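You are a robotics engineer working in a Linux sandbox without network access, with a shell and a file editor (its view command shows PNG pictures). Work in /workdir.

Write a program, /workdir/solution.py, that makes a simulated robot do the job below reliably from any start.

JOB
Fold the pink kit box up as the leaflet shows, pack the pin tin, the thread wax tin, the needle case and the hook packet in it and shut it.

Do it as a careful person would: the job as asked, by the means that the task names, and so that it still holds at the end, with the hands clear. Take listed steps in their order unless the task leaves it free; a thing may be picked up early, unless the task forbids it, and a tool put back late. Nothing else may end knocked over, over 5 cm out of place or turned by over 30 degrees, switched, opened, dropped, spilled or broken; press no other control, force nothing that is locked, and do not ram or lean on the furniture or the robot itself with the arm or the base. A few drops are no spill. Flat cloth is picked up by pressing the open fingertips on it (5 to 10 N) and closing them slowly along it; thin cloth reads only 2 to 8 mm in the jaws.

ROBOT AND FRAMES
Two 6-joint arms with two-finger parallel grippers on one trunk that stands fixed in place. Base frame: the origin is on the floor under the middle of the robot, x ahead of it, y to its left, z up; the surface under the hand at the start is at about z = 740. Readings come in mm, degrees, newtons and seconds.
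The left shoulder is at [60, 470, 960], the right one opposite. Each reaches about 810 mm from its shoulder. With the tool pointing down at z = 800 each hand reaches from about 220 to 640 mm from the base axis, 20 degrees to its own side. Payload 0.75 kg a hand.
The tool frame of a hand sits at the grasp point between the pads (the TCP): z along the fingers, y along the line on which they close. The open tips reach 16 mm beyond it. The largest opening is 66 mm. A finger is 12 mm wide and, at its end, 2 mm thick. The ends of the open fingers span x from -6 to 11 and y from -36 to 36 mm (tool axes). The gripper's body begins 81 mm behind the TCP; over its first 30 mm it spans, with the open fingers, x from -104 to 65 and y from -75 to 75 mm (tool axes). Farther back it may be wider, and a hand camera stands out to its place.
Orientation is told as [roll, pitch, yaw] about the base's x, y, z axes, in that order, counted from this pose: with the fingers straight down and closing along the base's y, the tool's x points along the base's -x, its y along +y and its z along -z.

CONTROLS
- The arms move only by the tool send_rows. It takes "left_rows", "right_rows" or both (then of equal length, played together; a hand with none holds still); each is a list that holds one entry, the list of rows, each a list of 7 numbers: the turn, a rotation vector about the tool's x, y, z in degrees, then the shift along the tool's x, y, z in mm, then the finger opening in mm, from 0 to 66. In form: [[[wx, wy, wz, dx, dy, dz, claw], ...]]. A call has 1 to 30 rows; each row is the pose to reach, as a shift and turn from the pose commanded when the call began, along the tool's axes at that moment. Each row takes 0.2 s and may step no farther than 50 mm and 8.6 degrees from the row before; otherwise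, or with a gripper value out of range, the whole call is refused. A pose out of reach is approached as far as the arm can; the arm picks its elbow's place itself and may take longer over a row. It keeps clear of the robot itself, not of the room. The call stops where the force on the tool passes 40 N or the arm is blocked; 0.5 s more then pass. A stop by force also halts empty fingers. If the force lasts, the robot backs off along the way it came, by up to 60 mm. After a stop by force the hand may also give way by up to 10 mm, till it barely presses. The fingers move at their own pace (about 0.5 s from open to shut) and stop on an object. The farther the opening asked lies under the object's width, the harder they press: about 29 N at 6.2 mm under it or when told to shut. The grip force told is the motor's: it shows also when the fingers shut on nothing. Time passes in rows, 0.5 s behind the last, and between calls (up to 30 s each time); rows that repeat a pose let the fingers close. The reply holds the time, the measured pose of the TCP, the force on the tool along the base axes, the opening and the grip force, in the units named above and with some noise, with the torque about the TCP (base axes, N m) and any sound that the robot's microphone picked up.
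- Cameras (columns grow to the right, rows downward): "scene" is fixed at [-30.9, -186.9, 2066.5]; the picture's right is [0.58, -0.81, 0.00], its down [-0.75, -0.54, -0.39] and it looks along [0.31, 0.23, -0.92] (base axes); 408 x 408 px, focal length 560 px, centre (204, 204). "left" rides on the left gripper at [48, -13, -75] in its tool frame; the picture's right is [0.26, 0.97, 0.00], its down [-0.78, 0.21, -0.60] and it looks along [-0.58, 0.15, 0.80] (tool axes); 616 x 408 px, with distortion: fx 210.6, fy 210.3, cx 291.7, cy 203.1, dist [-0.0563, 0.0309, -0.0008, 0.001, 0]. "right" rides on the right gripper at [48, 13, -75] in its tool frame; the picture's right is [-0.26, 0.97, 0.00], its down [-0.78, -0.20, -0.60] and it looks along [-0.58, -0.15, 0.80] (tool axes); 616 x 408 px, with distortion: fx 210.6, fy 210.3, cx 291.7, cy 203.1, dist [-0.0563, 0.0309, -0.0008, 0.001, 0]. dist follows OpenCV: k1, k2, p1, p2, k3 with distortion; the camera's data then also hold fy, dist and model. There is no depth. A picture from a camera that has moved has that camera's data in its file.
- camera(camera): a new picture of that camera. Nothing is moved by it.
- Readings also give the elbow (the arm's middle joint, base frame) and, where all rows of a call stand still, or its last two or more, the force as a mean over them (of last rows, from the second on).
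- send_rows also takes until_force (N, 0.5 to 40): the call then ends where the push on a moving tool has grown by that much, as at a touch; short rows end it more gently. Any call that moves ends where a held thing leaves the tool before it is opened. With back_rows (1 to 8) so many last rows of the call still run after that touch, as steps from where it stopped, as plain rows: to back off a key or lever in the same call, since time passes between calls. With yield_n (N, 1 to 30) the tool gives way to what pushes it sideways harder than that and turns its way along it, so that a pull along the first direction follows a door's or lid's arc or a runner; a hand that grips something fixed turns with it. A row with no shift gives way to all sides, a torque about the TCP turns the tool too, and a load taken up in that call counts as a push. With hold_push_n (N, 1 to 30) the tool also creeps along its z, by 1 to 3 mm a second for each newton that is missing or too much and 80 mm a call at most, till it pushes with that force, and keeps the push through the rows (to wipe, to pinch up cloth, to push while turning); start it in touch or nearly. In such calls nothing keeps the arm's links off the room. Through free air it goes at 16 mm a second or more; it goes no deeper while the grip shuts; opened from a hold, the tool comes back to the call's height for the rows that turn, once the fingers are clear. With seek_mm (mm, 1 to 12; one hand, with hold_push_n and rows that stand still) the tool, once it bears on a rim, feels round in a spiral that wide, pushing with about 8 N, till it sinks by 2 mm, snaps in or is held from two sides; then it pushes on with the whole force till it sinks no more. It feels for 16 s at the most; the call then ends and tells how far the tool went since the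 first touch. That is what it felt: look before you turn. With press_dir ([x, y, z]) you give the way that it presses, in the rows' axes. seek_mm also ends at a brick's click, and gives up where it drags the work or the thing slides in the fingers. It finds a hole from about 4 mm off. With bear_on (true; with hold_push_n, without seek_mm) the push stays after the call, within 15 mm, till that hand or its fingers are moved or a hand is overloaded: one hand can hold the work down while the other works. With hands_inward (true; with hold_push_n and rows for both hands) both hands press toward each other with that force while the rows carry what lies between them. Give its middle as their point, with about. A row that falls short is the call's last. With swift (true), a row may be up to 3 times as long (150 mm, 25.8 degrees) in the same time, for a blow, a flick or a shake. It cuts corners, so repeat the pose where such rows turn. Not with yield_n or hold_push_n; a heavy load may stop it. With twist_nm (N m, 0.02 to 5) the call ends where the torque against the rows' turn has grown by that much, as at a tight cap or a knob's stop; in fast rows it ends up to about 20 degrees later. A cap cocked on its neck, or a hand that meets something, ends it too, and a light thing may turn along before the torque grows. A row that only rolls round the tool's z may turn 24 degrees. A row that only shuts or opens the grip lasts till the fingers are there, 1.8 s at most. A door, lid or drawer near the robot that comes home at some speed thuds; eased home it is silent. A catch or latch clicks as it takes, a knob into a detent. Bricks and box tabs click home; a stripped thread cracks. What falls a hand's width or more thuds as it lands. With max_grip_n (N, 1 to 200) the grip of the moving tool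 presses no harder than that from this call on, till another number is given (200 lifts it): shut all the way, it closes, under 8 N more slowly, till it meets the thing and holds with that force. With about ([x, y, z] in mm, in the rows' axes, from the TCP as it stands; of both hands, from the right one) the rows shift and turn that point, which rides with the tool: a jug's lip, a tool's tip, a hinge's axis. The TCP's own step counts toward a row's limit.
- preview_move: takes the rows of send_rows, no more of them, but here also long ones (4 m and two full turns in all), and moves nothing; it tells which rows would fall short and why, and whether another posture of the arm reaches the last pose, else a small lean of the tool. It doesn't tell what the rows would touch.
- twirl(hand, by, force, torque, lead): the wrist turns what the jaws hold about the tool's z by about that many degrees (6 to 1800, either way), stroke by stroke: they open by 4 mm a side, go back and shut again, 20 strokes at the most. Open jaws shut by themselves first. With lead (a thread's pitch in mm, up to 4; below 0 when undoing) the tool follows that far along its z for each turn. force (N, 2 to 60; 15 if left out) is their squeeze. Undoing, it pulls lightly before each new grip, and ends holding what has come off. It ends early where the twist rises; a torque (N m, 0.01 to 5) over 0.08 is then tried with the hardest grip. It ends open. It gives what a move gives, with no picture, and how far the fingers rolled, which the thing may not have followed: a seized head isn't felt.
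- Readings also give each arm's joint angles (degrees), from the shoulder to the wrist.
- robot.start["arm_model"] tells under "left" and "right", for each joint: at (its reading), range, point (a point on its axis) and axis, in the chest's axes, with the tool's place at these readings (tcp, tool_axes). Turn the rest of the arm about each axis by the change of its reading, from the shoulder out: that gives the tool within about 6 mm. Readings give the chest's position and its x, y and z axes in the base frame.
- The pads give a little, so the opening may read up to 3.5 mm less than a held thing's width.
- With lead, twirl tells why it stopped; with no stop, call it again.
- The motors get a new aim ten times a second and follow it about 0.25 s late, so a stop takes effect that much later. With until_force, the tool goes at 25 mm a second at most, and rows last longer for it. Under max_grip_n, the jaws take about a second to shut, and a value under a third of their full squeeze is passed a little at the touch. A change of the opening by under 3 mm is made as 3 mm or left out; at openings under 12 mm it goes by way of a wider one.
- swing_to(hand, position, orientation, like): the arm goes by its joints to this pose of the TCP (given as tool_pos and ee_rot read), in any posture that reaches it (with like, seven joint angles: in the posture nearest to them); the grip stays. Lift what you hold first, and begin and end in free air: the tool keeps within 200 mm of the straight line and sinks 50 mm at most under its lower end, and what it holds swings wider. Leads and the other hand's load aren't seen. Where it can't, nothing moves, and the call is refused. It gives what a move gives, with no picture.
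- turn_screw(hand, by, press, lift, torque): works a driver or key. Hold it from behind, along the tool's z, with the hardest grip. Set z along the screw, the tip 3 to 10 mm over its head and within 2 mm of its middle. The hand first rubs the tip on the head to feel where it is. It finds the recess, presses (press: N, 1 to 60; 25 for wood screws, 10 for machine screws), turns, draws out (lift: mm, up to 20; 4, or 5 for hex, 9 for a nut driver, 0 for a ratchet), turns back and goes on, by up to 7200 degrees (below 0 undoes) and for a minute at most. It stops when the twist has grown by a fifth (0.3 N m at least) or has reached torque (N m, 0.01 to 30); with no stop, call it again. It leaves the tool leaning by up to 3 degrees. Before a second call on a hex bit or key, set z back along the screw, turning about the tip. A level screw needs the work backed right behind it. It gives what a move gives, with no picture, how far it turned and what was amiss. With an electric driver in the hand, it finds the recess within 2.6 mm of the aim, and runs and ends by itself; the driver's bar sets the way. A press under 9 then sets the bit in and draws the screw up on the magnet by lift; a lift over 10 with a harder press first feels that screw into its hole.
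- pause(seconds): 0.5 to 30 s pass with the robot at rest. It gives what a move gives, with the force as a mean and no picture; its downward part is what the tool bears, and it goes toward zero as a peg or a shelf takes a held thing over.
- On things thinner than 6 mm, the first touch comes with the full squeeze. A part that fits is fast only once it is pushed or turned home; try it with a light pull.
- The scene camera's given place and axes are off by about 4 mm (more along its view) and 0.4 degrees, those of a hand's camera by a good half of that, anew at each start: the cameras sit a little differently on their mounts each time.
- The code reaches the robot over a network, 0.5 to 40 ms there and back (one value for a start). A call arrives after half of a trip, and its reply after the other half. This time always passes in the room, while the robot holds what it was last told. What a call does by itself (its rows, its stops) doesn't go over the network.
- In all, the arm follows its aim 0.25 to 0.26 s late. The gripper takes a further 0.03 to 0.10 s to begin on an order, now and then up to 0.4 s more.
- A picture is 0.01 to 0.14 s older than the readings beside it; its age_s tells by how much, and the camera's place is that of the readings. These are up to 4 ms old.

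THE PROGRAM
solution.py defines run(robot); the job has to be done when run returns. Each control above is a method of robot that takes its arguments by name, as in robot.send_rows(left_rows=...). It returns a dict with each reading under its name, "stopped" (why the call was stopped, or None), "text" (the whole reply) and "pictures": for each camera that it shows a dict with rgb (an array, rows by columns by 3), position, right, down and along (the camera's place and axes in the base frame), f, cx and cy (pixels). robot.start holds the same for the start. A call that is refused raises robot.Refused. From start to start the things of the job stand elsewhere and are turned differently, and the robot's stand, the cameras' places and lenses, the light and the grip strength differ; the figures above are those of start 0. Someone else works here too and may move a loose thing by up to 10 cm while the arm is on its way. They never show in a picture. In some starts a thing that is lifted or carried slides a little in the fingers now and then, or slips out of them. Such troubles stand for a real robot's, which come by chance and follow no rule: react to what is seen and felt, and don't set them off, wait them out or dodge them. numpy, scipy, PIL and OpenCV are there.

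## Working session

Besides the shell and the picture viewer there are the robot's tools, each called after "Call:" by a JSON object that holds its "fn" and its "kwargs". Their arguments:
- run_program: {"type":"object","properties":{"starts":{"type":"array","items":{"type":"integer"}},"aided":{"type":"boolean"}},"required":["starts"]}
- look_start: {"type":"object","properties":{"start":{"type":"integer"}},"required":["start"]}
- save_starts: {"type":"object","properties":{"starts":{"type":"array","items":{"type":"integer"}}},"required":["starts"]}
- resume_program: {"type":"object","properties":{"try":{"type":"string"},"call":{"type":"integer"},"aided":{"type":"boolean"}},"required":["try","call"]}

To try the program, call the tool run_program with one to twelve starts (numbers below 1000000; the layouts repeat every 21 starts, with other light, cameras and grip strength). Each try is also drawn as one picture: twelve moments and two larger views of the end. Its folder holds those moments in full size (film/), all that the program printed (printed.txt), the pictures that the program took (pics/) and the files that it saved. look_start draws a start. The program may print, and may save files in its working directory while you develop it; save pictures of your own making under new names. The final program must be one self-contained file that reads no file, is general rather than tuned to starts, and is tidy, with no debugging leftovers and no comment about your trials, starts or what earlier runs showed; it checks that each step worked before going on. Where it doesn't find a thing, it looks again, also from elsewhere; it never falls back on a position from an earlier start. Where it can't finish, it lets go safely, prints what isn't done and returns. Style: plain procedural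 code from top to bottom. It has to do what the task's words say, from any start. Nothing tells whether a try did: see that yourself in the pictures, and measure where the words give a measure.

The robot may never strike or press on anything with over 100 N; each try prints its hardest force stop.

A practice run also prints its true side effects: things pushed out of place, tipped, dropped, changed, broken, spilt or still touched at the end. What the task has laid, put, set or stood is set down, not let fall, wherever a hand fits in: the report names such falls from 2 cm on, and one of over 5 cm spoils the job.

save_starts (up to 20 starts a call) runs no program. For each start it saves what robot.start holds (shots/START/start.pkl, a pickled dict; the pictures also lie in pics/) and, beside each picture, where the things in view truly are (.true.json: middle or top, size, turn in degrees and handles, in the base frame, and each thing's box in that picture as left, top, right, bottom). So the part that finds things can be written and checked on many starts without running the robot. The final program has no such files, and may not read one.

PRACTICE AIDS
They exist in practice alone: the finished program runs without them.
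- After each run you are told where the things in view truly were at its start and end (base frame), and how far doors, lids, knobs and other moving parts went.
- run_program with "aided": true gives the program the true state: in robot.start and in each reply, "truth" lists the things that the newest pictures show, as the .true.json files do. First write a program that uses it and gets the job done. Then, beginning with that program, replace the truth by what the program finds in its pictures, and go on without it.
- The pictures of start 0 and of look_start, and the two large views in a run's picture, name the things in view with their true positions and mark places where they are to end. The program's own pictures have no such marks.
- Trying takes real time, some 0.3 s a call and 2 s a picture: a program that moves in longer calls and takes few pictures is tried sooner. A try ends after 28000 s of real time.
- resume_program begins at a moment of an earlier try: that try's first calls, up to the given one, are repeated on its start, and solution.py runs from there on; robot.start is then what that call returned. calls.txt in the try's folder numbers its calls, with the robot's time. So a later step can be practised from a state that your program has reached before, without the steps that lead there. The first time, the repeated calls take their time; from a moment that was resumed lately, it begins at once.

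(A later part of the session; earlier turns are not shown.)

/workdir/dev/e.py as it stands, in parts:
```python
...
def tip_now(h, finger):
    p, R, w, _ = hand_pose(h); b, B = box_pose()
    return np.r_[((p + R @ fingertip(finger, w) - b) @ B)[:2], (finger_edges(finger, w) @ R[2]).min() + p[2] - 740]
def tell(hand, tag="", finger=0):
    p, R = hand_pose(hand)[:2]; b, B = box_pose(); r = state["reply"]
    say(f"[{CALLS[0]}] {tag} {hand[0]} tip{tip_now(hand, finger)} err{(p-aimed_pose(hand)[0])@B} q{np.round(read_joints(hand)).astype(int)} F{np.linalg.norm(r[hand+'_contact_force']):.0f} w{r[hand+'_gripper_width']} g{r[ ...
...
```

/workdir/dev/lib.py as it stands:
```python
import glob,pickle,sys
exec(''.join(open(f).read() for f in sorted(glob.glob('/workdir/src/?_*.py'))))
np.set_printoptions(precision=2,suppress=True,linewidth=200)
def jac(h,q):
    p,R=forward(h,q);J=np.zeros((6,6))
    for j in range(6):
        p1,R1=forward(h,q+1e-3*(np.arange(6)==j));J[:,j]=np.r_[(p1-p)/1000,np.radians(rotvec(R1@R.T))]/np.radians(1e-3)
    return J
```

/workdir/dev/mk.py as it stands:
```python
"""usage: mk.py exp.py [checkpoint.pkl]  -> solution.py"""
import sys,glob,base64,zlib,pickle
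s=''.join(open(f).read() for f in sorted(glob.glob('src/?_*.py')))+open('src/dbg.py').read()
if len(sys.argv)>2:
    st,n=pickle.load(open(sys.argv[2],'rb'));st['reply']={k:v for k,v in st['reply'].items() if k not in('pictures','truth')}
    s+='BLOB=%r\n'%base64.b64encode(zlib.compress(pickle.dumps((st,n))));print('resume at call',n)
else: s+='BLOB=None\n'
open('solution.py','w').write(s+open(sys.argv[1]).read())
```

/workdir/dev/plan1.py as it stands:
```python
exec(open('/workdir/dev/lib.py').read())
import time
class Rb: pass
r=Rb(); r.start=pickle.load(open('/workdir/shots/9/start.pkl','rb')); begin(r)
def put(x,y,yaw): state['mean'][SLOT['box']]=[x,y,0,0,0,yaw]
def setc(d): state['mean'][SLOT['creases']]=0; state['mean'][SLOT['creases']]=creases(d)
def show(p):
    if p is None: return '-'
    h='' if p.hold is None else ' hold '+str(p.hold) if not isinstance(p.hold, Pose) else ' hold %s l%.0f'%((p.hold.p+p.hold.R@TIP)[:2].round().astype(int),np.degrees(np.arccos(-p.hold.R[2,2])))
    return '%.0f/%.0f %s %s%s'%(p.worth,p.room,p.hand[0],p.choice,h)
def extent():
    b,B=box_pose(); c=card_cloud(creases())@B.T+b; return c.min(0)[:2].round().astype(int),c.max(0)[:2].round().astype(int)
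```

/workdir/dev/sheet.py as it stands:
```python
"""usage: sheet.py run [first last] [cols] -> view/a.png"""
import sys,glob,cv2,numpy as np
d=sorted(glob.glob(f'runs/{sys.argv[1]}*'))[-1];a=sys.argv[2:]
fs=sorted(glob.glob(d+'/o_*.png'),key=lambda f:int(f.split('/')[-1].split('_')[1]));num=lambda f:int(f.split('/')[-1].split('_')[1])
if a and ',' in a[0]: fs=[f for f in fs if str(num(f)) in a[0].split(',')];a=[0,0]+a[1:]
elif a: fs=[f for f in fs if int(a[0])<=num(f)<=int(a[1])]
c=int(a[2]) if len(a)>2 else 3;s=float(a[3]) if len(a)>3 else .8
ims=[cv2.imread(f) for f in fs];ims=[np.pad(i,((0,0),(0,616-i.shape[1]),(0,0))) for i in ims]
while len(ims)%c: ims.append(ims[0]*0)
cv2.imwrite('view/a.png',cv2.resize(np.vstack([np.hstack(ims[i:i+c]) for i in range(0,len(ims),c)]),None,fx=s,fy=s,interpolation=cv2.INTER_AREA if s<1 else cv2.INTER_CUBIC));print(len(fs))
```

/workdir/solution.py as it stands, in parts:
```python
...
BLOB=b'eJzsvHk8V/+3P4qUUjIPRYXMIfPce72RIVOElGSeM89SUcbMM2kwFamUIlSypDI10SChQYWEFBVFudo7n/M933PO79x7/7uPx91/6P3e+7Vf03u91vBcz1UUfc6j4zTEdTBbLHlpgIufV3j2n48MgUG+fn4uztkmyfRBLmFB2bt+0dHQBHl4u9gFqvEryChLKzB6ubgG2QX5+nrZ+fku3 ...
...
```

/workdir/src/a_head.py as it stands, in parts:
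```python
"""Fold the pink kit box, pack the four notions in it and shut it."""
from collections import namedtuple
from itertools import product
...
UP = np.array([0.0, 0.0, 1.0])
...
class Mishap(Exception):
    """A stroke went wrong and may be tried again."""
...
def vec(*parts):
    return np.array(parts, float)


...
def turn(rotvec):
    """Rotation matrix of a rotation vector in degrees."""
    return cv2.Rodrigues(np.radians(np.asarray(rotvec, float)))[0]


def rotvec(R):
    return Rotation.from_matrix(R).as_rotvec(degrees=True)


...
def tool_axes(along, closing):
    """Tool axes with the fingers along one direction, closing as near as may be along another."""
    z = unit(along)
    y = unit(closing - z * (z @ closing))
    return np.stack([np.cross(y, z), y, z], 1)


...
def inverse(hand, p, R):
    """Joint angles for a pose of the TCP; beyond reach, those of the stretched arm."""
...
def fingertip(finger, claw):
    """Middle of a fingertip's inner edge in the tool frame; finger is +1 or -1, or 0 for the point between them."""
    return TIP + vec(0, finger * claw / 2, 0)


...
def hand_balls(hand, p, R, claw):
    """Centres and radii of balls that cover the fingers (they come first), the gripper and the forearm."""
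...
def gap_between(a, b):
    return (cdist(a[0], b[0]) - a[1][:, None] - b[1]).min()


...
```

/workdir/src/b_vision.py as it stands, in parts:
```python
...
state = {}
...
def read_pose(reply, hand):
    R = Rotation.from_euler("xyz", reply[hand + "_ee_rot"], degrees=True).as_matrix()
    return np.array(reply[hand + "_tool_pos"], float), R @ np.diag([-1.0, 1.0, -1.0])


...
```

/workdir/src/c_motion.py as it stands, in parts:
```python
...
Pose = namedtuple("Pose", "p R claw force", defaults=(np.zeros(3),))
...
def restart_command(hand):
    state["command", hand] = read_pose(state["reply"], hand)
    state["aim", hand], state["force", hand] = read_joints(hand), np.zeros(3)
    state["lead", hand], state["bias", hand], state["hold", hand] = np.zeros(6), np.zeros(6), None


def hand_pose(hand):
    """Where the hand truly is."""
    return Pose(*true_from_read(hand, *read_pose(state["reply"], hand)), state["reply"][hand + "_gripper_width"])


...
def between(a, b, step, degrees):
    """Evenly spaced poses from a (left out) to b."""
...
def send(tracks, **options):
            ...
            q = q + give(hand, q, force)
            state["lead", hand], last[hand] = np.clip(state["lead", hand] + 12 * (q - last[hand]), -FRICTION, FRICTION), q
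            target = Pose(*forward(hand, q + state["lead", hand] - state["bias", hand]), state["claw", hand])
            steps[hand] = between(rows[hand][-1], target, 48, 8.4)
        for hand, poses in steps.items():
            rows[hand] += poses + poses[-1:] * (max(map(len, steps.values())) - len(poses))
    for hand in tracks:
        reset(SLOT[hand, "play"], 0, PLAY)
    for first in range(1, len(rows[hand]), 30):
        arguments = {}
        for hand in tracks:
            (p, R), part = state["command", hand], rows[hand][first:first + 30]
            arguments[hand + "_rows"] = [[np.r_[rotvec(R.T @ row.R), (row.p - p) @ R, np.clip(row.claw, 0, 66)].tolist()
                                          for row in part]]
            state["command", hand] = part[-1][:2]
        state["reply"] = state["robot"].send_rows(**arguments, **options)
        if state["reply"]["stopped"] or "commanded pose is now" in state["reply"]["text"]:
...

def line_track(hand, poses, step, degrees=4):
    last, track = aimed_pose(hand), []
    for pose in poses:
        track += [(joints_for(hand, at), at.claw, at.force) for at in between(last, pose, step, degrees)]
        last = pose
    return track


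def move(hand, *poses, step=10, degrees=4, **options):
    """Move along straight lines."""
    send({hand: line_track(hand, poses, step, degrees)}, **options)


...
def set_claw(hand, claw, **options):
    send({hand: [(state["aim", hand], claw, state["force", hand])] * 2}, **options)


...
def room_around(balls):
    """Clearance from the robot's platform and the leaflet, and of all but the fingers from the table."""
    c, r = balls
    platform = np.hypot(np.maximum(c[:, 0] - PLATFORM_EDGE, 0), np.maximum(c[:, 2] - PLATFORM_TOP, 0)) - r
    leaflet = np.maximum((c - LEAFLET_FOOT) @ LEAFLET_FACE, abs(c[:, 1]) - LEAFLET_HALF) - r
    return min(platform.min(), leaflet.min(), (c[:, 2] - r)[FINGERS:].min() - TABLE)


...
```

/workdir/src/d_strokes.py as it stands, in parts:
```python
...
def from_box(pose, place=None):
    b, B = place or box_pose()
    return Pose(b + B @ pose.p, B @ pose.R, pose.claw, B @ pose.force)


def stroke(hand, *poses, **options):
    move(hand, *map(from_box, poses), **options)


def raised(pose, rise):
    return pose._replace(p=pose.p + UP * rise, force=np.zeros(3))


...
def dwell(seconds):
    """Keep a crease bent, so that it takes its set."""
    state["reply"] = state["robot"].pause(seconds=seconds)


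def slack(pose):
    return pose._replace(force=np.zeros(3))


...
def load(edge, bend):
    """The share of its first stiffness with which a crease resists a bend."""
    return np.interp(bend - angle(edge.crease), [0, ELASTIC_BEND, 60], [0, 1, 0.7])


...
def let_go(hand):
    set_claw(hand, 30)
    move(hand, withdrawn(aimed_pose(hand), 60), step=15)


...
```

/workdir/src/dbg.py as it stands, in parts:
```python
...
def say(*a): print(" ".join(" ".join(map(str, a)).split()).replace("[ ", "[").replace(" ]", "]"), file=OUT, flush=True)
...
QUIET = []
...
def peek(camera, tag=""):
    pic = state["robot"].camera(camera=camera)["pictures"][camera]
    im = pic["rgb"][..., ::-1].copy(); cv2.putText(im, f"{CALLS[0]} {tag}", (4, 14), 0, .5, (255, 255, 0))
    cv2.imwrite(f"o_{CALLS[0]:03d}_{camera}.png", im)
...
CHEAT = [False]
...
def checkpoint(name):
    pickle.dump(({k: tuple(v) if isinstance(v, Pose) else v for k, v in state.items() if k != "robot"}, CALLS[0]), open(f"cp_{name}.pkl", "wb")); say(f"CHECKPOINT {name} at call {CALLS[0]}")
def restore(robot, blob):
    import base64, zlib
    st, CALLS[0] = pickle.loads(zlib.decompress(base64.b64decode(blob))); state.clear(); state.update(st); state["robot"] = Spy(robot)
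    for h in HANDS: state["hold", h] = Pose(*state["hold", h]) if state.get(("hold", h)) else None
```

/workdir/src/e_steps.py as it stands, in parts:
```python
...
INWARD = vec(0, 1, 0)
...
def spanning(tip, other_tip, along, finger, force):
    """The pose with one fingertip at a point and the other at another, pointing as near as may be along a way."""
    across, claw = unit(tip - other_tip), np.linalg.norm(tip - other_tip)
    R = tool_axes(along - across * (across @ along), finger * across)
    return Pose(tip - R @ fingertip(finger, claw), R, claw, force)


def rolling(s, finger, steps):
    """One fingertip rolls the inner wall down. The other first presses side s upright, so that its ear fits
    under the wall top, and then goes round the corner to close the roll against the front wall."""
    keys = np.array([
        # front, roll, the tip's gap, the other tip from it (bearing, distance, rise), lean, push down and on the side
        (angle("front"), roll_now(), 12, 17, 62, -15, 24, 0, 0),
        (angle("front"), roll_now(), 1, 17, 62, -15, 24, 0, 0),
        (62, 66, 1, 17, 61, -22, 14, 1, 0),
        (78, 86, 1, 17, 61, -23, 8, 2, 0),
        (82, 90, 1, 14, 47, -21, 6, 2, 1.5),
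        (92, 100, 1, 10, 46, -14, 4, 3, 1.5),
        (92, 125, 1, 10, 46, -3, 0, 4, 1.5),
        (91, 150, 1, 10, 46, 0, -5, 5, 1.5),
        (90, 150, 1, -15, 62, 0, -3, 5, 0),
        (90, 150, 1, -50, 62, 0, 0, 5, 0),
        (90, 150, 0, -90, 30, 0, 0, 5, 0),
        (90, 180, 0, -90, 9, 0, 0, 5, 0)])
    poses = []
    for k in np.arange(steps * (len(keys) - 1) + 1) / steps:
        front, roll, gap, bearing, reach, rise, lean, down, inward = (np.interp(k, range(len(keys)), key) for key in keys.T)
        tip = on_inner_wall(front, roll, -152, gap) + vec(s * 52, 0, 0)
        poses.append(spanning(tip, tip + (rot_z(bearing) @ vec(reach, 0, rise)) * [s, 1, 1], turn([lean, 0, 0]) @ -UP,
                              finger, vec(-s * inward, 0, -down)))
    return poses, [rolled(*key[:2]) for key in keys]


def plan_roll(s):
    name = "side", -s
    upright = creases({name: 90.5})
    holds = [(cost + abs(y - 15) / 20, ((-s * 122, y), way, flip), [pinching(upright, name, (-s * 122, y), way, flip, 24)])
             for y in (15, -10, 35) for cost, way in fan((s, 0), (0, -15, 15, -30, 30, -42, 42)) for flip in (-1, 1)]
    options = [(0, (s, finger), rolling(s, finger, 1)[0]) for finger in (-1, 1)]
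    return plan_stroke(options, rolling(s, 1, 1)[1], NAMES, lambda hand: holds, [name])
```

```bash
cd /workdir; cat runs/035*/dbg.txt; python3 dev/sheet.py 035 180 260 3 0.7
```

```text
[197] at r tip[51.2 -123.2 60.3] err[-0.9 0.7 -1.9] q[21 44 74 25 72 -95] F6 w63.8 g0.1 (396,-115,1,2) front=40 rim=3 inner=51 ssi-=90 fea-=87 ssi+=78 fea+=82
[199] key 1 r tip[51.3 -113. 59.4] err[-0.6 0.9 -1.8] q[22 45 73 25 72 -94] F16 w63.8 g0.3 (396,-115,1,2) front=45 rim=3 inner=52 ssi-=90 fea-=87 ssi+=78 fea+=82
[200] key 2 r tip[52.5 -84.7 67.] err[0. -2.1 -3.5] q[28 52 57 16 84 -82] F20 w63.8 g0.1 (396,-115,1,2) front=69 rim=3 inner=56 ssi-=90 fea-=88 ssi+=77 fea+=83
[201] key 3 r tip[53.9 -60.4 61.3] err[1.4 -2.8 -2.4] q[32 58 46 12 90 -76] F22 w63.8 g0.2 (396,-115,1,2) front=85 rim=6 inner=72 ssi-=90 fea-=89 ssi+=77 fea+=88
[203] key 4 r tip[53. -54.5 60.] err[1. -1.4 -1.2] q[33 61 41 12 95 -72] F21 w51.5 g0.1 (396,-115,1,2) front=87 rim=8 inner=75 ssi-=90 fea-=90 ssi+=89 fea+=89
[204] key 5 r tip[52.4 -44.9 51.7] err[0.8 -1.8 -1.4] q[35 55 52 9 83 -68] F20 w48.7 g0.2 (396,-115,1,2) front=90 rim=12 inner=93 ssi-=90 fea-=90 ssi+=92 fea+=90
[206] key 6 r tip[51.4 -43.5 40.8] err[-0.6 2.9 -1.9] q[38 46 69 1 65 -65] F17 w45.9 g0.4 (396,-115,1,2) front=90 rim=13 inner=116 ssi-=90 fea-=90 ssi+=92 fea+=90
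[207] key 7 r tip[50.8 -46.8 36.2] err[-1.4 7.3 1.9] q[40 45 73 -5 61 -60] F20 w45.6 g0.1 (396,-115,1,2) front=86 rim=12 inner=124 ssi-=90 fea-=89 ssi+=92 fea+=90
[209] key 8 r tip[49.1 -48.6 33.3] err[-3.3 6.7 -1.6] q[38 45 74 -2 60 -39] F9 w60.8 g0.8 (395,-117,1,1) front=87 rim=11 inner=128 ssi-=91 fea-=90 ssi+=90 fea+=90
[210] key 9 r tip[49.5 -50.8 30.4] err[-2.8 4.8 -4.7] q[36 41 82 0 54 -6] F16 w60.5 g1.1 (395,-118,1,1) front=88 rim=11 inner=131 ssi-=91 fea-=90 ssi+=90 fea+=90
[212] key 10 r tip[49.7 -53.8 28.6] err[-2. 2. -5.8] q[38 39 86 0 52 35] F14 w30.2 g0.4 (395,-119,1,0) front=88 rim=10 inner=131 ssi-=90 fea-=90 ssi+=90 fea+=90
[214] key 11 r tip[52.4 -59.8 28.] err[0.4 0.1 4.2] q[37 39 86 0 51 35] F20 w16.2 g23.4 (396,-117,1,1) front=91 rim=19 inner=136 ssi-=90 fea-=90 ssi+=89 fea+=90
[215] shut r tip[52.4 -68. 27.8] err[0.4 0. 4.] q[37 39 86 0 51 35] F18 w15.7 g21.6 (396,-117,1,1) front=91 rim=21 inner=136 ssi-=90 fea-=90 ssi+=89 fea+=90
[217] pressed r tip[52.4 -68.9 25.8] err[0.4 -0.8 2.] q[37 39 86 -1 51 36] F23 w13.4 g32.8 (396,-117,1,1) front=91 rim=31 inner=133 ssi-=90 fea-=90 ssi+=90 fea+=90
[220] free r tip[51.5 -67.3 78.8] err[-0.3 0.8 -4.9] q[38 34 84 -1 59 35] F6 w30.2 g0.0 (397,-115,1,2) front=52 rim=17 inner=80 ssi-=90 fea-=88 ssi+=81 fea+=82
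CHECKPOINT front at call 221
8
```

```bash
cd /workdir; python3 - <<'EOF'
s=open('src/e_steps.py').read()
s=s.replace('''        (90, 150, 1, -15, 62, 0, -3, 5, 0),
        (90, 150, 1, -50, 62, 0, 0, 5, 0),
        (90, 150, 0, -90, 30, 0, 0, 5, 0),
        (90, 180, 0, -90, 9, 0, 0, 5, 0)])''','''        (90, 148, 1, -15, 62, -2, 0, 4, 0),
        (90, 148, 1, -50, 62, -10, 12, 4, 0),
        (90, 148, 0, -90, 32, -15, 25, 4, 0),
        (90, 152, 0, -90, 22, -10.3, 25, 4, 0)])''')
s=s.replace('''def plan_roll(s):''','''def squeezing(s, finger, lean):
    """The double wall between the pads. Tipping them inward makes the inner pad draw the inner wall down."""
    R = turn([lean, 0, 0]) @ tool_axes(-UP, finger * INWARD)
    width = np.interp(lean, [-20, 0, 25], [19, 9.5, 19])
    return Pose(vec(s * 52, -73, 23) - R @ fingertip(-finger, width), R, 0, -UP * np.interp(lean, [15, 25], [8, 3]))


def plan_roll(s):''')
open('src/e_steps.py','w').write(s)
EOF
cat dev/common.py > dev/e.py; cat >> dev/e.py <<'EOF'
def run(robot):
    restore(robot, BLOB); CHEAT[0] = True; QUIET.extend([("back ear", -1), ("back ear", 1)])
    try:
        s = 1; h, o, finger = "right", "left", 1
        poses, _ = rolling(s, finger, 3)
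        stroke(h, raised(poses[0], 45), poses[0]); tell(h, "at", finger)
        for k, n in ((1, 12), (13, 9), (22, 6), (28, 6)):
            stroke(h, *poses[k:k + n], step=6); tell(h, f"key {(k + n) // 3}", finger)
        checkpoint("presq")
        stroke(h, squeezing(s, finger, 25)); set_claw(h, 0); tell(h, "shut"); peek(h)
        for lean in (18, 12, 6, 0, -6, -12, -18):
            stroke(h, squeezing(s, finger, lean), degrees=2); tell(h, f"lean {lean}")
        peek(h)
        stroke(h, slack(squeezing(s, finger, 0)))
        let_go(h); tell(h, "free"); peek(h); checkpoint("front")
    except Mishap as e:
        say("MISHAP", e); peek("scene"); peek("left"); peek("right")
EOF
python3 dev/mk.py dev/e.py runs/034_start9/cp_preroll.pkl
```

```text
resume at call 196
```

Call:
{"fn": "resume_program", "kwargs": {"try": "034_start9", "call": 196, "aided": true}}

```text
start 9: the program ran to its end; ended at 425 s after 8 calls; force stops 0; side effects: kitbox front is still touched; kitbox inner is still touched; kitbox left side is still touched; picture: runs/036_start9/film.png
truly, at the start (base frame, mm): pink kit box middle [448.0, -71.0, 741.0], turned 0.0 degrees; pin tin middle [528.0, 374.0, 757.0], turned -88.0 degrees; pink kit box inside top [448.0, -69.0, 743.0], turned 0.0 degrees; thread wax tin middle [532.0, 294.0, 757.0], turned -88.0 degrees; needle case middle [455.0, 331.0, 757.0], turned -84.0 degrees; hook packet middle [382.0, 328.0, 757.0], turned -93.0 degrees; notions board middle [460.0, 331.0, 744.0], turned -88.0 degrees; pink kit box left side middle [328.0, -71.0, 741.0], turned to 0.0 degrees (shut 90.0, open 0.0); pink kit box left back ear middle [328.0, 25.0, 741.0], turned to 0.0 degrees (shut 90.0, open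 0.0); pink kit box lid flap middle [449.0, 201.0, 741.0], turned to 0.0 degrees (shut 90.0, open 0.0); pink kit box left lid wing middle [339.0, 119.0, 741.0], turned to 0.0 degrees (shut 90.0, open 0.0); pink kit box left front ear middle [328.0, -168.0, 741.0], turned to -0.0 degrees (shut 90.0, open 0.0); pink kit box back wall middle [449.0, 25.0, 741.0], turned to -0.0 degrees (shut 90.0, open 0.0); pink kit box lid middle [449.0, 115.0, 741.0], turned to 0.0 degrees (shut 90.0, open 0.0); pink kit box front wall middle [448.0, -167.0, 741.0], turned to -0.0 degrees (shut 90.0, open 0.0); pink kit box wall top middle [448.0, -194.0, 741.0], turned to -0.0 degrees (shut 90.0, open 0.0)
truly, at the end (base frame, mm): pink kit box middle [396.0, -118.0, 742.0], turned 0.0 degrees; pin tin middle [528.0, 374.0, 757.0], turned -88.0 degrees; pink kit box inside top [396.0, -117.0, 744.0], turned 0.0 degrees; thread wax tin middle [532.0, 294.0, 757.0], turned -88.0 degrees; needle case middle [455.0, 331.0, 757.0], turned -84.0 degrees; hook packet middle [382.0, 328.0, 757.0], turned -93.0 degrees; pink kit box left side middle [300.0, -119.0, 766.0], turned to 90.7 degrees (shut 90.0, open 0.0); pink kit box inner wall middle [396.0, -176.0, 777.0], turned to 137.5 degrees (shut 90.0, open 0.0); pink kit box front wall middle [396.0, -190.0, 766.0], turned to 89.8 degrees (shut 90.0, open 0.0); pink kit box wall top middle [396.0, -189.0, 794.0], turned to 9.8 degrees (shut 90.0, open 0.0); pink kit box right side middle [492.0, -118.0, 767.0], turned to 89.7 degrees (shut 90.0, open 0.0); pink kit box left front ear middle [329.0, -187.0, 765.0], turned to 89.6 degrees (shut 90.0, open 0.0); pink kit box back wall middle [395.0, -22.0, 742.0], turned to 0.0 degrees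 (shut 90.0, open 0.0); pink kit box right back ear middle [465.0, -45.0, 767.0], turned to 81.4 degrees (shut 90.0, open 0.0); pink kit box left lid wing middle [284.0, 70.0, 742.0], turned to 0.3 degrees (shut 90.0, open 0.0); pink kit box lid middle [395.0, 68.0, 742.0], turned to -0.0 degrees (shut 90.0, open 0.0)
truly, parts that move: pink kit box left side turns from 90 (shut) to 0 (open) degrees: 0 at the start, 0 to 90.7 on the way, 90.7 at the end; pink kit box left back ear turns from 90 (shut) to 0 (open) degrees: 0 at the start, 0 to 81.7 on the way, 81.6 at the end; pink kit box lid flap turns from 90 (shut) to 0 (open) degrees: 0 at the start, 0 to 0 on the way, 0 at the end; pink kit box left lid wing turns from 90 (shut) to 0 (open) degrees: 0 at the start, 0 to 0.3 on the way, 0.3 at the end; pink kit box left front ear turns from 90 (shut) to 0 (open) degrees: -0 at the start, -0 to 89.6 on the way, 89.6 at the end; pink kit box back wall turns from 90 (shut) to 0 (open) degrees: -0 at the start, -0 to -0 on the way, 0 at the end; pink kit box lid turns from 90 (shut) to 0 (open) degrees: 0 at the start, 0 to 0 on the way, -0 at the end; pink kit box front wall turns from 90 (shut) to 0 (open) degrees: -0 at the start, -0 to 89.8 on the way, 89.8 at the end
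```

```bash
cd /workdir; cat runs/036*/dbg.txt; python3 dev/sheet.py 036 180 260 3 0.7
```

```text
[197] at r tip[51.4 -123.1 60.1] err[-0.7 0.8 -2.1] q[21 45 74 25 72 -95] F5 w63.8 g0.1 (396,-115,1,2) front=40 rim=3 inner=51 ssi-=90 fea-=87 ssi+=78 fea+=82
[198] key 4 r tip[53.6 -54.4 60.3] err[1.8 -1.4 -1.] q[33 62 41 12 95 -72] F21 w51.8 g0.2 (396,-115,1,2) front=89 rim=8 inner=73 ssi-=90 fea-=90 ssi+=88 fea+=90
[199] key 7 r tip[50.6 -47.3 36.6] err[-1.4 7. 2.4] q[41 44 73 -5 60 -60] F17 w46.2 g0.1 (396,-115,1,2) front=86 rim=12 inner=124 ssi-=90 fea-=89 ssi+=92 fea+=90
[200] key 9 r tip[48.7 -49.6 31.3] err[-2.8 4.3 -4.1] q[31 38 89 14 44 -20] F16 w63.8 g0.7 (396,-117,1,1) front=88 rim=11 inner=131 ssi-=90 fea-=90 ssi+=90 fea+=90
[201] stopped in row 15 (right hand): the held thing left the tool; the commanded pose is now the measured one
MISHAP stopped in row 15 (right hand): the held thing left the tool; the commanded pose is now the measured one
3
```

```bash
cd /workdir; python3 - <<'EOF'
s=open('src/c_motion.py').read()
a=s.index('    for first in range(1, len(rows[hand]), 30):'); b=s.index('def line_track')
s=s[:a]+'''    play({hand: rows[hand][1:] for hand in tracks}, options)


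def play(rows, options):
    """Send rows of read poses; card that merely slides out from between open fingers does not end the move."""
    while any(rows.values()):
        arguments, done = {}, 30
        for hand in rows:
            (p, R), part = state["command", hand], rows[hand][:done]
            arguments[hand + "_rows"] = [[np.r_[rotvec(R.T @ row.R), (row.p - p) @ R, np.clip(row.claw, 0, 66)].tolist()
                                          for row in part]]
            state["command", hand] = part[-1][:2]
        reply = state["reply"] = state["robot"].send_rows(**arguments, **options)
        slid = re.search(r"row (\\d+).*left the tool", reply["stopped"] or "")
        if slid and len(rows) == 1 and part[int(slid[1]) - 1].claw > 3:
            done = int(slid[1])
            state["command", hand] = read_pose(reply, hand)
            rows[hand][done:done] = between(Pose(*state["command", hand], part[done - 1].claw), part[done - 1], 48, 8.4)
        elif reply["stopped"] or "commanded pose is now" in reply["text"]:
            for hand in rows:
                restart_command(hand)
            raise Mishap(reply["stopped"] or "the arm fell short")
        rows = {hand: rows[hand][done:] for hand in rows}


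'''+s[b:]
open('src/c_motion.py','w').write(s)
s=open('src/a_head.py').read()
s=s.replace('from collections import namedtuple','import re\nfrom collections import namedtuple')
open('src/a_head.py','w').write(s)
EOF
python3 dev/mk.py dev/e.py runs/034_start9/cp_preroll.pkl
```

```text
resume at call 196
```

Call:
{"fn": "resume_program", "kwargs": {"try": "034_start9", "call": 196, "aided": true}}

```text
start 9: the program ran to its end; ended at 438 s after 20 calls; force stops 0; side effects: kitbox left side is still touched; picture: runs/037_start9/film.png
truly, at the start (base frame, mm): pink kit box middle [448.0, -71.0, 741.0], turned 0.0 degrees; pin tin middle [528.0, 374.0, 757.0], turned -88.0 degrees; pink kit box inside top [448.0, -69.0, 743.0], turned 0.0 degrees; thread wax tin middle [532.0, 294.0, 757.0], turned -88.0 degrees; needle case middle [455.0, 331.0, 757.0], turned -84.0 degrees; hook packet middle [382.0, 328.0, 757.0], turned -93.0 degrees; notions board middle [460.0, 331.0, 744.0], turned -88.0 degrees; pink kit box left side middle [328.0, -71.0, 741.0], turned to 0.0 degrees (shut 90.0, open 0.0); pink kit box left back ear middle [328.0, 25.0, 741.0], turned to 0.0 degrees (shut 90.0, open 0.0); pink kit box lid flap middle [449.0, 201.0, 741.0], turned to 0.0 degrees (shut 90.0, open 0.0); pink kit box left lid wing middle [339.0, 119.0, 741.0], turned to 0.0 degrees (shut 90.0, open 0.0); pink kit box left front ear middle [328.0, -168.0, 741.0], turned to -0.0 degrees (shut 90.0, open 0.0); pink kit box back wall middle [449.0, 25.0, 741.0], turned to -0.0 degrees (shut 90.0, open 0.0); pink kit box lid middle [449.0, 115.0, 741.0], turned to 0.0 degrees (shut 90.0, open 0.0); pink kit box front wall middle [448.0, -167.0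, 741.0], turned to -0.0 degrees (shut 90.0, open 0.0); pink kit box wall top middle [448.0, -194.0, 741.0], turned to -0.0 degrees (shut 90.0, open 0.0)
truly, at the end (base frame, mm): pink kit box middle [396.0, -116.0, 741.0], turned 2.0 degrees; pin tin middle [528.0, 374.0, 757.0], turned -88.0 degrees; pink kit box inside top [396.0, -114.0, 743.0], turned 2.0 degrees; thread wax tin middle [532.0, 294.0, 757.0], turned -88.0 degrees; needle case middle [455.0, 331.0, 757.0], turned -84.0 degrees; hook packet middle [382.0, 328.0, 757.0], turned -93.0 degrees; pink kit box left side middle [300.0, -119.0, 766.0], turned to 90.4 degrees (shut 90.0, open 0.0); pink kit box inner wall middle [399.0, -194.0, 793.0], turned to 79.4 degrees (shut 90.0, open 0.0); pink kit box wall top middle [400.0, -217.0, 783.0], turned to 32.0 degrees (shut 90.0, open 0.0); pink kit box front wall middle [399.0, -202.0, 761.0], turned to 52.3 degrees (shut 90.0, open 0.0); pink kit box left front ear middle [332.0, -187.0, 765.0], turned to 87.6 degrees (shut 90.0, open 0.0); pink kit box right side middle [496.0, -112.0, 765.0], turned to 82.2 degrees (shut 90.0, open 0.0); pink kit box back wall middle [393.0, -20.0, 742.0], turned to 0.0 degrees (shut 90.0, open 0.0); pink kit box right back ear middle [467.0, -41.0, 769.0], turned to 81.4 degrees (shut 90.0, open 0.0); pink kit box left lid wing middle [280.0, 70.0, 742.0], turned to 0.7 degrees (shut 90.0, open 0.0); pink kit box lid middle [390.0, 71.0, 742.0], turned to -0.0 degrees (shut 90.0, open 0.0)
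truly, parts that move: pink kit box left side turns from 90 (shut) to 0 (open) degrees: 0 at the start, 0 to 91.2 on the way, 90.4 at the end; pink kit box left back ear turns from 90 (shut) to 0 (open) degrees: 0 at the start, 0 to 81.7 on the way, 81.6 at the end; pink kit box lid flap turns from 90 (shut) to 0 (open) degrees: 0 at the start, 0 to 0 on the way, 0 at the end; pink kit box left lid wing turns from 90 (shut) to 0 (open) degrees: 0 at the start, 0 to 0.7 on the way, 0.7 at the end; pink kit box left front ear turns from 90 (shut) to 0 (open) degrees: -0 at the start, -0 to 90.2 on the way, 87.6 at the end; pink kit box back wall turns from 90 (shut) to 0 (open) degrees: -0 at the start, -0 to 0.1 on the way, 0 at the end; pink kit box lid turns from 90 (shut) to 0 (open) degrees: 0 at the start, 0 to 0 on the way, -0 at the end; pink kit box front wall turns from 90 (shut) to 0 (open) degrees: -0 at the start, -0 to 90.7 on the way, 52.3 at the end
```

```bash
cd /workdir; cat runs/037*/dbg.txt; python3 dev/sheet.py 037 180 260 3 0.7
```

```text
[197] at r tip[51.4 -123.6 60.1] err[-0.7 0.4 -2.1] q[21 45 74 25 72 -95] F5 w63.8 g0.1 (396,-115,1,2) front=40 rim=3 inner=51 ssi-=90 fea-=87 ssi+=78 fea+=82
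[198] key 4 r tip[53.6 -54.7 60.4] err[1.8 -1.5 -0.9] q[33 61 41 12 95 -72] F21 w51.8 g0.2 (396,-115,1,2) front=89 rim=8 inner=73 ssi-=90 fea-=90 ssi+=88 fea+=90
[199] key 7 r tip[50.5 -47.1 36.5] err[-1.4 7.2 2.2] q[41 45 73 -5 61 -60] F19 w46.2 g0.1 (396,-115,1,2) front=86 rim=12 inner=124 ssi-=90 fea-=89 ssi+=92 fea+=90
[200] key 9 r tip[49. -49.4 31.7] err[-2.6 4.5 -3.5] q[31 38 89 14 44 -19] F14 w63.8 g0.8 (396,-117,1,1) front=88 rim=11 inner=130 ssi-=90 fea-=90 ssi+=90 fea+=90
[201] key 11 r tip[49.6 -56.7 30.2] err[-2. -0.1 -3.3] q[28 35 99 35 37 -2] F5 w23.2 g4.5 (396,-118,2,0) front=90 rim=10 inner=137 ssi-=91 fea-=90 ssi+=90 fea+=90
CHECKPOINT presq at call 201
[203] shut r tip[50.4 -65.8 18.2] err[-1.3 -1.2 -4.] q[28 35 99 35 37 -1] F13 w18.2 g33.0 (395,-116,1,2) front=91 rim=20 inner=137 ssi-=91 fea-=90 ssi+=90 fea+=90
[205] lean 18 r tip[50.6 -66.9 19.2] err[-1.2 -1.5 -3.4] q[31 36 96 23 39 12] F12 w14.6 g32.4 (395,-116,1,2) front=91 rim=32 inner=133 ssi-=91 fea-=90 ssi+=90 fea+=90
[206] lean 12 r tip[50.5 -68.3 19.6] err[-1.3 -2.1 -3.2] q[33 37 93 14 42 21] F17 w11.5 g33.0 (395,-116,1,2) front=91 rim=45 inner=127 ssi-=91 fea-=90 ssi+=90 fea+=90
[207] lean 6 r tip[50.3 -69.7 19.8] err[-1.6 -2.4 -3.2] q[35 38 90 6 46 29] F18 w8.7 g33.3 (395,-116,1,2) front=91 rim=56 inner=122 ssi-=91 fea-=90 ssi+=91 fea+=90
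[208] lean 0 r tip[50.6 -70.2 19.6] err[-1.3 -1.8 -3.4] q[37 40 86 -1 51 36] F20 w8.1 g33.0 (395,-116,1,2) front=91 rim=59 inner=120 ssi-=91 fea-=90 ssi+=91 fea+=90
[209] lean -6 r tip[51.1 -69.9 18.6] err[-0.7 -2.9 -3.] q[40 42 82 -6 57 40] F20 w8.7 g33.4 (395,-116,1,2) front=90 rim=60 inner=120 ssi-=91 fea-=90 ssi+=91 fea+=90
[210] lean -12 r tip[53.2 -68.3 17.1] err[1.3 -2.6 -2.7] q[42 45 77 -11 63 44] F21 w11.2 g33.6 (396,-114,1,3) front=91 rim=60 inner=120 ssi-=91 fea-=90 ssi+=91 fea+=90
[211] lean -18 r tip[54.4 -68.2 15.2] err[2.5 -3.7 -2.] q[43 49 71 -15 69 46] F21 w14.6 g32.8 (397,-113,1,4) front=91 rim=60 inner=120 ssi-=91 fea-=90 ssi+=91 fea+=90
[215] free r tip[51. -68. 77.9] err[-0.9 0.3 -5.1] q[38 34 84 0 58 35] F6 w30.0 g0.1 (396,-116,1,2) front=52 rim=32 inner=79 ssi-=90 fea-=88 wwi-=1 ssi+=82 fea+=82
CHECKPOINT front at call 216
3
```

```bash
cd /workdir; cat dev/common.py > dev/e.py; cat >> dev/e.py <<'EOF'
def shallow(s, finger, lean, z, claw, down):
    R = turn([lean, 0, 0]) @ tool_axes(-UP, finger * INWARD)
    width = 9 / np.cos(np.radians(lean)) + 0.1 * lean if lean > 0 else 9 * np.cos(np.radians(lean)) - (50 - z) * np.sin(np.radians(lean))
    return Pose(vec(s * 52, -64 + 0.15 * max(lean, 0), z) - R @ fingertip(finger, width), R, claw, -UP * down)
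def run(robot):
    restore(robot, BLOB); CHEAT[0] = True; QUIET.extend([("back ear", -1), ("back ear", 1), ("front ear", -1), ("front ear", 1)])
    try:
        s = 1; h, o, finger = "right", "left", 1
        stroke(h, squeezing(s, finger, 25)); set_claw(h, 0); tell(h, "shut")
        stroke(h, *(squeezing(s, finger, lean) for lean in (18, 12, 6, 0)), degrees=3); tell(h, "upright"); dwell(2)
        checkpoint("sixty")
        stroke(h, slack(squeezing(s, finger, 0)))
        set_claw(h, 13); tell(h, "eased", finger)
        stroke(h, shallow(s, finger, 0, 42, 13, 0)); tell(h, "raised", finger)
        stroke(h, shallow(s, finger, 12, 44, 15, 0)); tell(h, "leant", finger)
        set_claw(h, 0); tell(h, "shut", finger); peek(h)
        for lean in (6, 0, -6, -12, -18, -24, -30):
            stroke(h, shallow(s, finger, lean, np.interp(lean, [-30, 12], [39, 44]), 0, 9), degrees=2); tell(h, f"lean {lean}", finger)
        peek(h)
        stroke(h, shallow(s, finger, 0, 40, 0, 0))
        let_go(h); tell(h, "free"); peek(h); checkpoint("front")
    except Mishap as e:
        say("MISHAP", e); peek("scene"); peek("left"); peek("right")
EOF
python3 dev/mk.py dev/e.py runs/037_start9/cp_presq.pkl
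```

```text
resume at call 201
```

Call:
{"fn": "resume_program", "kwargs": {"try": "037_start9", "call": 201, "aided": true}}

```text
start 9: the program ran to its end; ended at 450 s after 22 calls; force stops 0; side effects: kitbox left side is still touched; picture: runs/038_start9/film.png
truly, at the start (base frame, mm): pink kit box middle [448.0, -71.0, 741.0], turned 0.0 degrees; pin tin middle [528.0, 374.0, 757.0], turned -88.0 degrees; pink kit box inside top [448.0, -69.0, 743.0], turned 0.0 degrees; thread wax tin middle [532.0, 294.0, 757.0], turned -88.0 degrees; needle case middle [455.0, 331.0, 757.0], turned -84.0 degrees; hook packet middle [382.0, 328.0, 757.0], turned -93.0 degrees; notions board middle [460.0, 331.0, 744.0], turned -88.0 degrees; pink kit box left side middle [328.0, -71.0, 741.0], turned to 0.0 degrees (shut 90.0, open 0.0); pink kit box left back ear middle [328.0, 25.0, 741.0], turned to 0.0 degrees (shut 90.0, open 0.0); pink kit box lid flap middle [449.0, 201.0, 741.0], turned to 0.0 degrees (shut 90.0, open 0.0); pink kit box left lid wing middle [339.0, 119.0, 741.0], turned to 0.0 degrees (shut 90.0, open 0.0); pink kit box left front ear middle [328.0, -168.0, 741.0], turned to -0.0 degrees (shut 90.0, open 0.0); pink kit box back wall middle [449.0, 25.0, 741.0], turned to -0.0 degrees (shut 90.0, open 0.0); pink kit box lid middle [449.0, 115.0, 741.0], turned to 0.0 degrees (shut 90.0, open 0.0); pink kit box front wall middle [448.0, -167.0, 741.0], turned to -0.0 degrees (shut 90.0, open 0.0); pink kit box wall top middle [448.0, -194.0, 741.0], turned to -0.0 degrees (shut 90.0, open 0.0)
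truly, at the end (base frame, mm): pink kit box middle [396.0, -116.0, 741.0], turned 2.0 degrees; pin tin middle [528.0, 374.0, 757.0], turned -88.0 degrees; pink kit box inside top [396.0, -114.0, 743.0], turned 2.0 degrees; thread wax tin middle [532.0, 294.0, 757.0], turned -88.0 degrees; needle case middle [455.0, 331.0, 757.0], turned -84.0 degrees; hook packet middle [382.0, 328.0, 757.0], turned -93.0 degrees; pink kit box left side middle [300.0, -119.0, 766.0], turned to 90.5 degrees (shut 90.0, open 0.0); pink kit box inner wall middle [399.0, -194.0, 793.0], turned to 79.3 degrees (shut 90.0, open 0.0); pink kit box wall top middle [400.0, -217.0, 783.0], turned to 32.9 degrees (shut 90.0, open 0.0); pink kit box left front ear middle [332.0, -187.0, 765.0], turned to 87.8 degrees (shut 90.0, open 0.0); pink kit box front wall middle [399.0, -202.0, 761.0], turned to 52.4 degrees (shut 90.0, open 0.0); pink kit box right side middle [496.0, -112.0, 765.0], turned to 82.9 degrees (shut 90.0, open 0.0); pink kit box back wall middle [393.0, -20.0, 742.0], turned to 0.0 degrees (shut 90.0, open 0.0); pink kit box right back ear middle [467.0, -41.0, 769.0], turned to 81.3 degrees (shut 90.0, open 0.0); pink kit box left lid wing middle [280.0, 70.0, 742.0], turned to 0.8 degrees (shut 90.0, open 0.0); pink kit box lid middle [390.0, 71.0, 742.0], turned to -0.0 degrees (shut 90.0, open 0.0)
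truly, parts that move: pink kit box left side turns from 90 (shut) to 0 (open) degrees: 0 at the start, 0 to 92 on the way, 90.5 at the end; pink kit box left back ear turns from 90 (shut) to 0 (open) degrees: 0 at the start, 0 to 81.7 on the way, 81.6 at the end; pink kit box lid flap turns from 90 (shut) to 0 (open) degrees: 0 at the start, 0 to 0 on the way, 0 at the end; pink kit box left lid wing turns from 90 (shut) to 0 (open) degrees: 0 at the start, 0 to 0.8 on the way, 0.8 at the end; pink kit box left front ear turns from 90 (shut) to 0 (open) degrees: -0 at the start, -0 to 90.1 on the way, 87.8 at the end; pink kit box back wall turns from 90 (shut) to 0 (open) degrees: -0 at the start, -0 to 1.3 on the way, 0 at the end; pink kit box lid turns from 90 (shut) to 0 (open) degrees: 0 at the start, 0 to 0 on the way, -0 at the end; pink kit box front wall turns from 90 (shut) to 0 (open) degrees: -0 at the start, -0 to 90.6 on the way, 52.4 at the end
```

```bash
cd /workdir; cat runs/038*/dbg.txt; python3 dev/sheet.py 038 180 260 3 0.7
```

```text
[203] shut r tip[51.1 -65.6 18.2] err[-0.7 -1.1 -4.] q[28 35 99 35 37 -1] F10 w18.2 g31.0 (395,-116,1,2) front=91 rim=20 inner=137 ssi-=91 ssi+=90
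[204] upright r tip[50.7 -70. 20.2] err[-1.1 -1.6 -2.8] q[37 40 86 -1 51 35] F17 w8.1 g29.1 (395,-116,1,2) front=91 rim=57 inner=122 ssi-=91 ssi+=91
CHECKPOINT sixty at call 205
[207] eased r tip[52.2 -59.1 21.8] err[0.1 2.2 -1.2] q[38 40 86 -1 50 36] F2 w14.0 g3.3 (396,-115,2,2) front=90 rim=46 inner=123 ssi-=91 ssi+=90
[208] raised r tip[49. -61.4 34.1] err[-2.8 0.5 -7.7] q[38 38 86 -1 53 35] F9 w13.7 g2.6 (396,-116,8,2,t4) front=90 rim=45 inner=124 back=1 ssi-=92 ssi+=90
[209] leant r tip[49.7 -60.8 36.8] err[-2. -0.1 -7.4] q[33 35 93 13 44 22] F17 w14.0 g3.0 (396,-116,8,2,t4) front=90 rim=43 inner=124 back=1 ssi-=92 ssi+=90
[210] shut r tip[49.7 -63.2 36.4] err[-2.1 -1. -7.6] q[33 35 93 13 44 22] F6 w10.9 g32.8 (396,-116,8,2,t4) front=91 rim=46 inner=127 back=1 ssi-=92 ssi+=90
[212] lean 6 r tip[49.1 -66.4 32.8] err[-2.6 -2.7 -10.3] q[35 37 89 6 48 30] F10 w9.0 g28.1 (396,-117,7,1,t3) front=91 rim=53 inner=124 back=1 ssi-=92 wwi-=1 ssi+=90
[213] lean 0 r tip[48.6 -68. 30.6] err[-3.1 -3.4 -11.8] q[37 39 86 -1 53 36] F11 w8.1 g25.2 (396,-117,6,1,t2) front=91 rim=58 inner=122 back=1 ssi-=92 wwi-=1 ssi+=90
[214] lean -6 r tip[49.3 -67.6 29.7] err[-2.5 -2.9 -11.9] q[39 41 82 -6 58 40] F14 w8.7 g27.5 (396,-117,5,1,t2) front=91 rim=59 inner=120 ssi-=92 wwi-=1 ssi+=90
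[215] lean -12 r tip[50. -66.1 29.8] err[-1.7 -1.9 -10.8] q[41 44 77 -10 64 44] F14 w10.4 g32.9 (396,-116,6,2,t2) front=91 rim=60 inner=120 back=1 ssi-=92 wwi-=1 ssi+=90
[216] lean -18 r tip[51.1 -65.2 29.2] err[-0.7 -1.8 -10.4] q[43 47 72 -14 70 46] F14 w12.6 g33.2 (397,-116,6,2,t2) front=91 rim=60 inner=120 back=1 ssi-=92 wwi-=1 ssi+=90
[217] lean -24 r tip[52.2 -64.4 27.8] err[0.4 -1.8 -10.4] q[45 50 67 -17 77 48] F17 w15.1 g32.8 (397,-115,5,2,t2) front=91 rim=60 inner=120 back=1 ssi-=92 wwi-=1 ssi+=90
[218] lean -30 r tip[52.4 -64.1 26.8] err[0.6 -1.9 -10.1] q[46 54 61 -21 83 49] F18 w17.1 g33.4 (397,-115,5,3,t2) front=91 rim=60 inner=120 back=1 ssi-=92 wwi-=1 ssi+=90
[222] free r tip[50.9 -69. 94.7] err[-0.9 -0.4 -5.2] q[37 32 83 0 61 35] F7 w30.0 g0.0 (396,-116,1,2) front=52 rim=33 inner=79 ssi-=90 wwi-=1 ssi+=83
CHECKPOINT front at call 223
3
```

```bash
cd /workdir; sed -i 's/vec(s \* 52, -73, 23)/vec(s * 52, -73, 30)/' src/e_steps.py; cat dev/common.py > dev/e.py; cat >> dev/e.py <<'EOF'
KEYS = np.array([
    (52, -62, 28, 52, -74, 28, 0, 3),
    (52, -60, 29, 52, -84, 29, 0, 2),
    (52, -56, 30, 17, -100, 45, 0, 2),
    (52, -54, 31, 3, -80, 63, 0, 2),
    (52, -54, 31, 0, -68, 63, 0, 2),
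    (52, -54, 31, 0, -68, 56, 0, 5),
    (52, -54.5, 28, 0, -66, 53, -6, 13),
    (52, -55, 26, 0, -64.5, 51, -12, 19),
    (52, -59, 26, 0, -64, 51, -24, 19),
    (52, -63, 26, 0, -64, 51, -30, 19)])
def seating(k, finger):
    key = np.array([np.interp(k, range(len(KEYS)), c) for c in KEYS.T])
    return spanning(key[:3], key[3:6], turn([key[6], 0, 0]) @ -UP, finger, -key[7] * UP)
def run(robot):
    restore(robot, BLOB); CHEAT[0] = True; QUIET.extend([("back ear", -1), ("back ear", 1), ("front ear", -1), ("front ear", 1)])
    try:
        s = 1; h, o, finger = "right", "left", 1
        stroke(h, squeezing(s, finger, 25)); set_claw(h, 0); tell(h, "shut", finger)
        stroke(h, *(squeezing(s, finger, lean) for lean in (18, 12, 6, 0)), degrees=3); tell(h, "upright", finger); dwell(3)
        checkpoint("sixty")
        stroke(h, seating(0, finger))
        for k in range(1, len(KEYS)):
            stroke(h, *(seating(k - d, finger) for d in (0.66, 0.33, 0)), step=6); tell(h, f"key {k} {tip_now(h, -finger)}", finger)
            if k in (4, 7, 9): peek(h)
        stroke(h, slack(seating(8, finger)), raised(seating(7, finger), 50)); tell(h, "free"); peek(h); checkpoint("front")
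    except Mishap as e:
        say("MISHAP", e); peek("scene"); peek("left"); peek("right")
EOF
cat > /tmp/t.py <<'EOF'
exec(open('/workdir/dev/plan1.py').read())
st,n=pickle.load(open('/workdir/runs/037_start9/cp_presq.pkl','rb')); state.update(st)
e=open('/workdir/dev/e.py').read(); exec(e[e.index('KEYS ='):e.index('def run')])
rest=hand_balls('left',*hand_pose('left')[:3])
for k in range(len(KEYS)):
    p=from_box(seating(k,1)); b=hand_balls('right',*p[:3])
    print(k,inverse('right',p.p,p.R).round(),round(p.claw),round(gap_between(b,rest)),round(room_around(b)))
EOF
python3 /tmp/t.py; python3 dev/mk.py dev/e.py runs/037_start9/cp_presq.pkl
```

```text
0 [37. 39. 86. -0. 55. 35.] 12 47 105
1 [36. 38. 87. -0. 55. 35.] 24 48 106
2 [39. 44. 76. -4. 75. 77.] 58 36 96
3 [ 37.  56.  53.   4. 100.  97.] 64 45 81
4 [ 35.  56.  54.   9.  99. 108.] 63 54 80
5 [ 36.  51.  63.   8.  90. 107.] 59 48 86
6 [ 38.  54.  59.   4.  93. 112.] 59 40 82
7 [ 40.  56.  55.  -0.  97. 115.] 58 35 77
8 [ 43.  63.  43.  -8. 108. 120.] 58 23 69
9 [ 44.  69.  35. -11. 116. 122.] 58 15 63
resume at call 201
```

```bash
cd /workdir; sed -i 's/(52, -59, 26, 0, -64, 51, -24, 19)/(52, -59, 28, 0, -64, 51, -20, 19)/; s/(52, -63, 26, 0, -64, 51, -30, 19)/(52, -63, 29, 0, -64, 51, -26, 19)/' dev/e.py; python3 dev/mk.py dev/e.py runs/037_start9/cp_presq.pkl
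```

```text
resume at call 201
```

Call:
{"fn": "resume_program", "kwargs": {"try": "037_start9", "call": 201, "aided": true}}

```text
start 9: the program ran to its end; ended at 452 s after 19 calls; force stops 0; side effects: kitbox left side is still touched; picture: runs/039_start9/film.png
truly, at the start (base frame, mm): pink kit box middle [448.0, -71.0, 741.0], turned 0.0 degrees; pin tin middle [528.0, 374.0, 757.0], turned -88.0 degrees; pink kit box inside top [448.0, -69.0, 743.0], turned 0.0 degrees; thread wax tin middle [532.0, 294.0, 757.0], turned -88.0 degrees; needle case middle [455.0, 331.0, 757.0], turned -84.0 degrees; hook packet middle [382.0, 328.0, 757.0], turned -93.0 degrees; notions board middle [460.0, 331.0, 744.0], turned -88.0 degrees; pink kit box left side middle [328.0, -71.0, 741.0], turned to 0.0 degrees (shut 90.0, open 0.0); pink kit box left back ear middle [328.0, 25.0, 741.0], turned to 0.0 degrees (shut 90.0, open 0.0); pink kit box lid flap middle [449.0, 201.0, 741.0], turned to 0.0 degrees (shut 90.0, open 0.0); pink kit box left lid wing middle [339.0, 119.0, 741.0], turned to 0.0 degrees (shut 90.0, open 0.0); pink kit box left front ear middle [328.0, -168.0, 741.0], turned to -0.0 degrees (shut 90.0, open 0.0); pink kit box back wall middle [449.0, 25.0, 741.0], turned to -0.0 degrees (shut 90.0, open 0.0); pink kit box lid middle [449.0, 115.0, 741.0], turned to 0.0 degrees (shut 90.0, open 0.0); pink kit box front wall middle [448.0, -167.0, 741.0], turned to -0.0 degrees (shut 90.0, open 0.0); pink kit box wall top middle [448.0, -194.0, 741.0], turned to -0.0 degrees (shut 90.0, open 0.0)
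truly, at the end (base frame, mm): pink kit box middle [395.0, -120.0, 741.0], turned 0.0 degrees; pin tin middle [528.0, 374.0, 757.0], turned -88.0 degrees; pink kit box inside top [395.0, -118.0, 743.0], turned 0.0 degrees; thread wax tin middle [532.0, 294.0, 757.0], turned -88.0 degrees; needle case middle [455.0, 331.0, 757.0], turned -84.0 degrees; hook packet middle [382.0, 328.0, 757.0], turned -93.0 degrees; pink kit box left side middle [298.0, -120.0, 766.0], turned to 90.4 degrees (shut 90.0, open 0.0); pink kit box inner wall middle [395.0, -199.0, 793.0], turned to 80.3 degrees (shut 90.0, open 0.0); pink kit box right front ear middle [466.0, -192.0, 770.0], turned to 82.1 degrees (shut 90.0, open 0.0); pink kit box front wall middle [395.0, -206.0, 761.0], turned to 52.2 degrees (shut 90.0, open 0.0); pink kit box left front ear middle [327.0, -189.0, 765.0], turned to 87.7 degrees (shut 90.0, open 0.0); pink kit box right side middle [495.0, -120.0, 765.0], turned to 81.0 degrees (shut 90.0, open 0.0); pink kit box back wall middle [395.0, -24.0, 742.0], turned to 0.0 degrees (shut 90.0, open 0.0); pink kit box right back ear middle [469.0, -48.0, 769.0], turned to 81.4 degrees (shut 90.0, open 0.0); pink kit box left lid wing middle [285.0, 70.0, 742.0], turned to 0.3 degrees (shut 90.0, open 0.0); pink kit box lid middle [395.0, 66.0, 742.0], turned to -0.0 degrees (shut 90.0, open 0.0)
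truly, parts that move: pink kit box left side turns from 90 (shut) to 0 (open) degrees: 0 at the start, 0 to 91.4 on the way, 90.4 at the end; pink kit box left back ear turns from 90 (shut) to 0 (open) degrees: 0 at the start, 0 to 81.6 on the way, 81.6 at the end; pink kit box lid flap turns from 90 (shut) to 0 (open) degrees: 0 at the start, 0 to 0 on the way, 0 at the end; pink kit box left lid wing turns from 90 (shut) to 0 (open) degrees: 0 at the start, 0 to 0.3 on the way, 0.3 at the end; pink kit box left front ear turns from 90 (shut) to 0 (open) degrees: -0 at the start, -0 to 90.1 on the way, 87.7 at the end; pink kit box back wall turns from 90 (shut) to 0 (open) degrees: -0 at the start, -0 to 0.4 on the way, 0 at the end; pink kit box lid turns from 90 (shut) to 0 (open) degrees: 0 at the start, 0 to 0 on the way, -0 at the end; pink kit box front wall turns from 90 (shut) to 0 (open) degrees: -0 at the start, -0 to 90.7 on the way, 52.2 at the end
```

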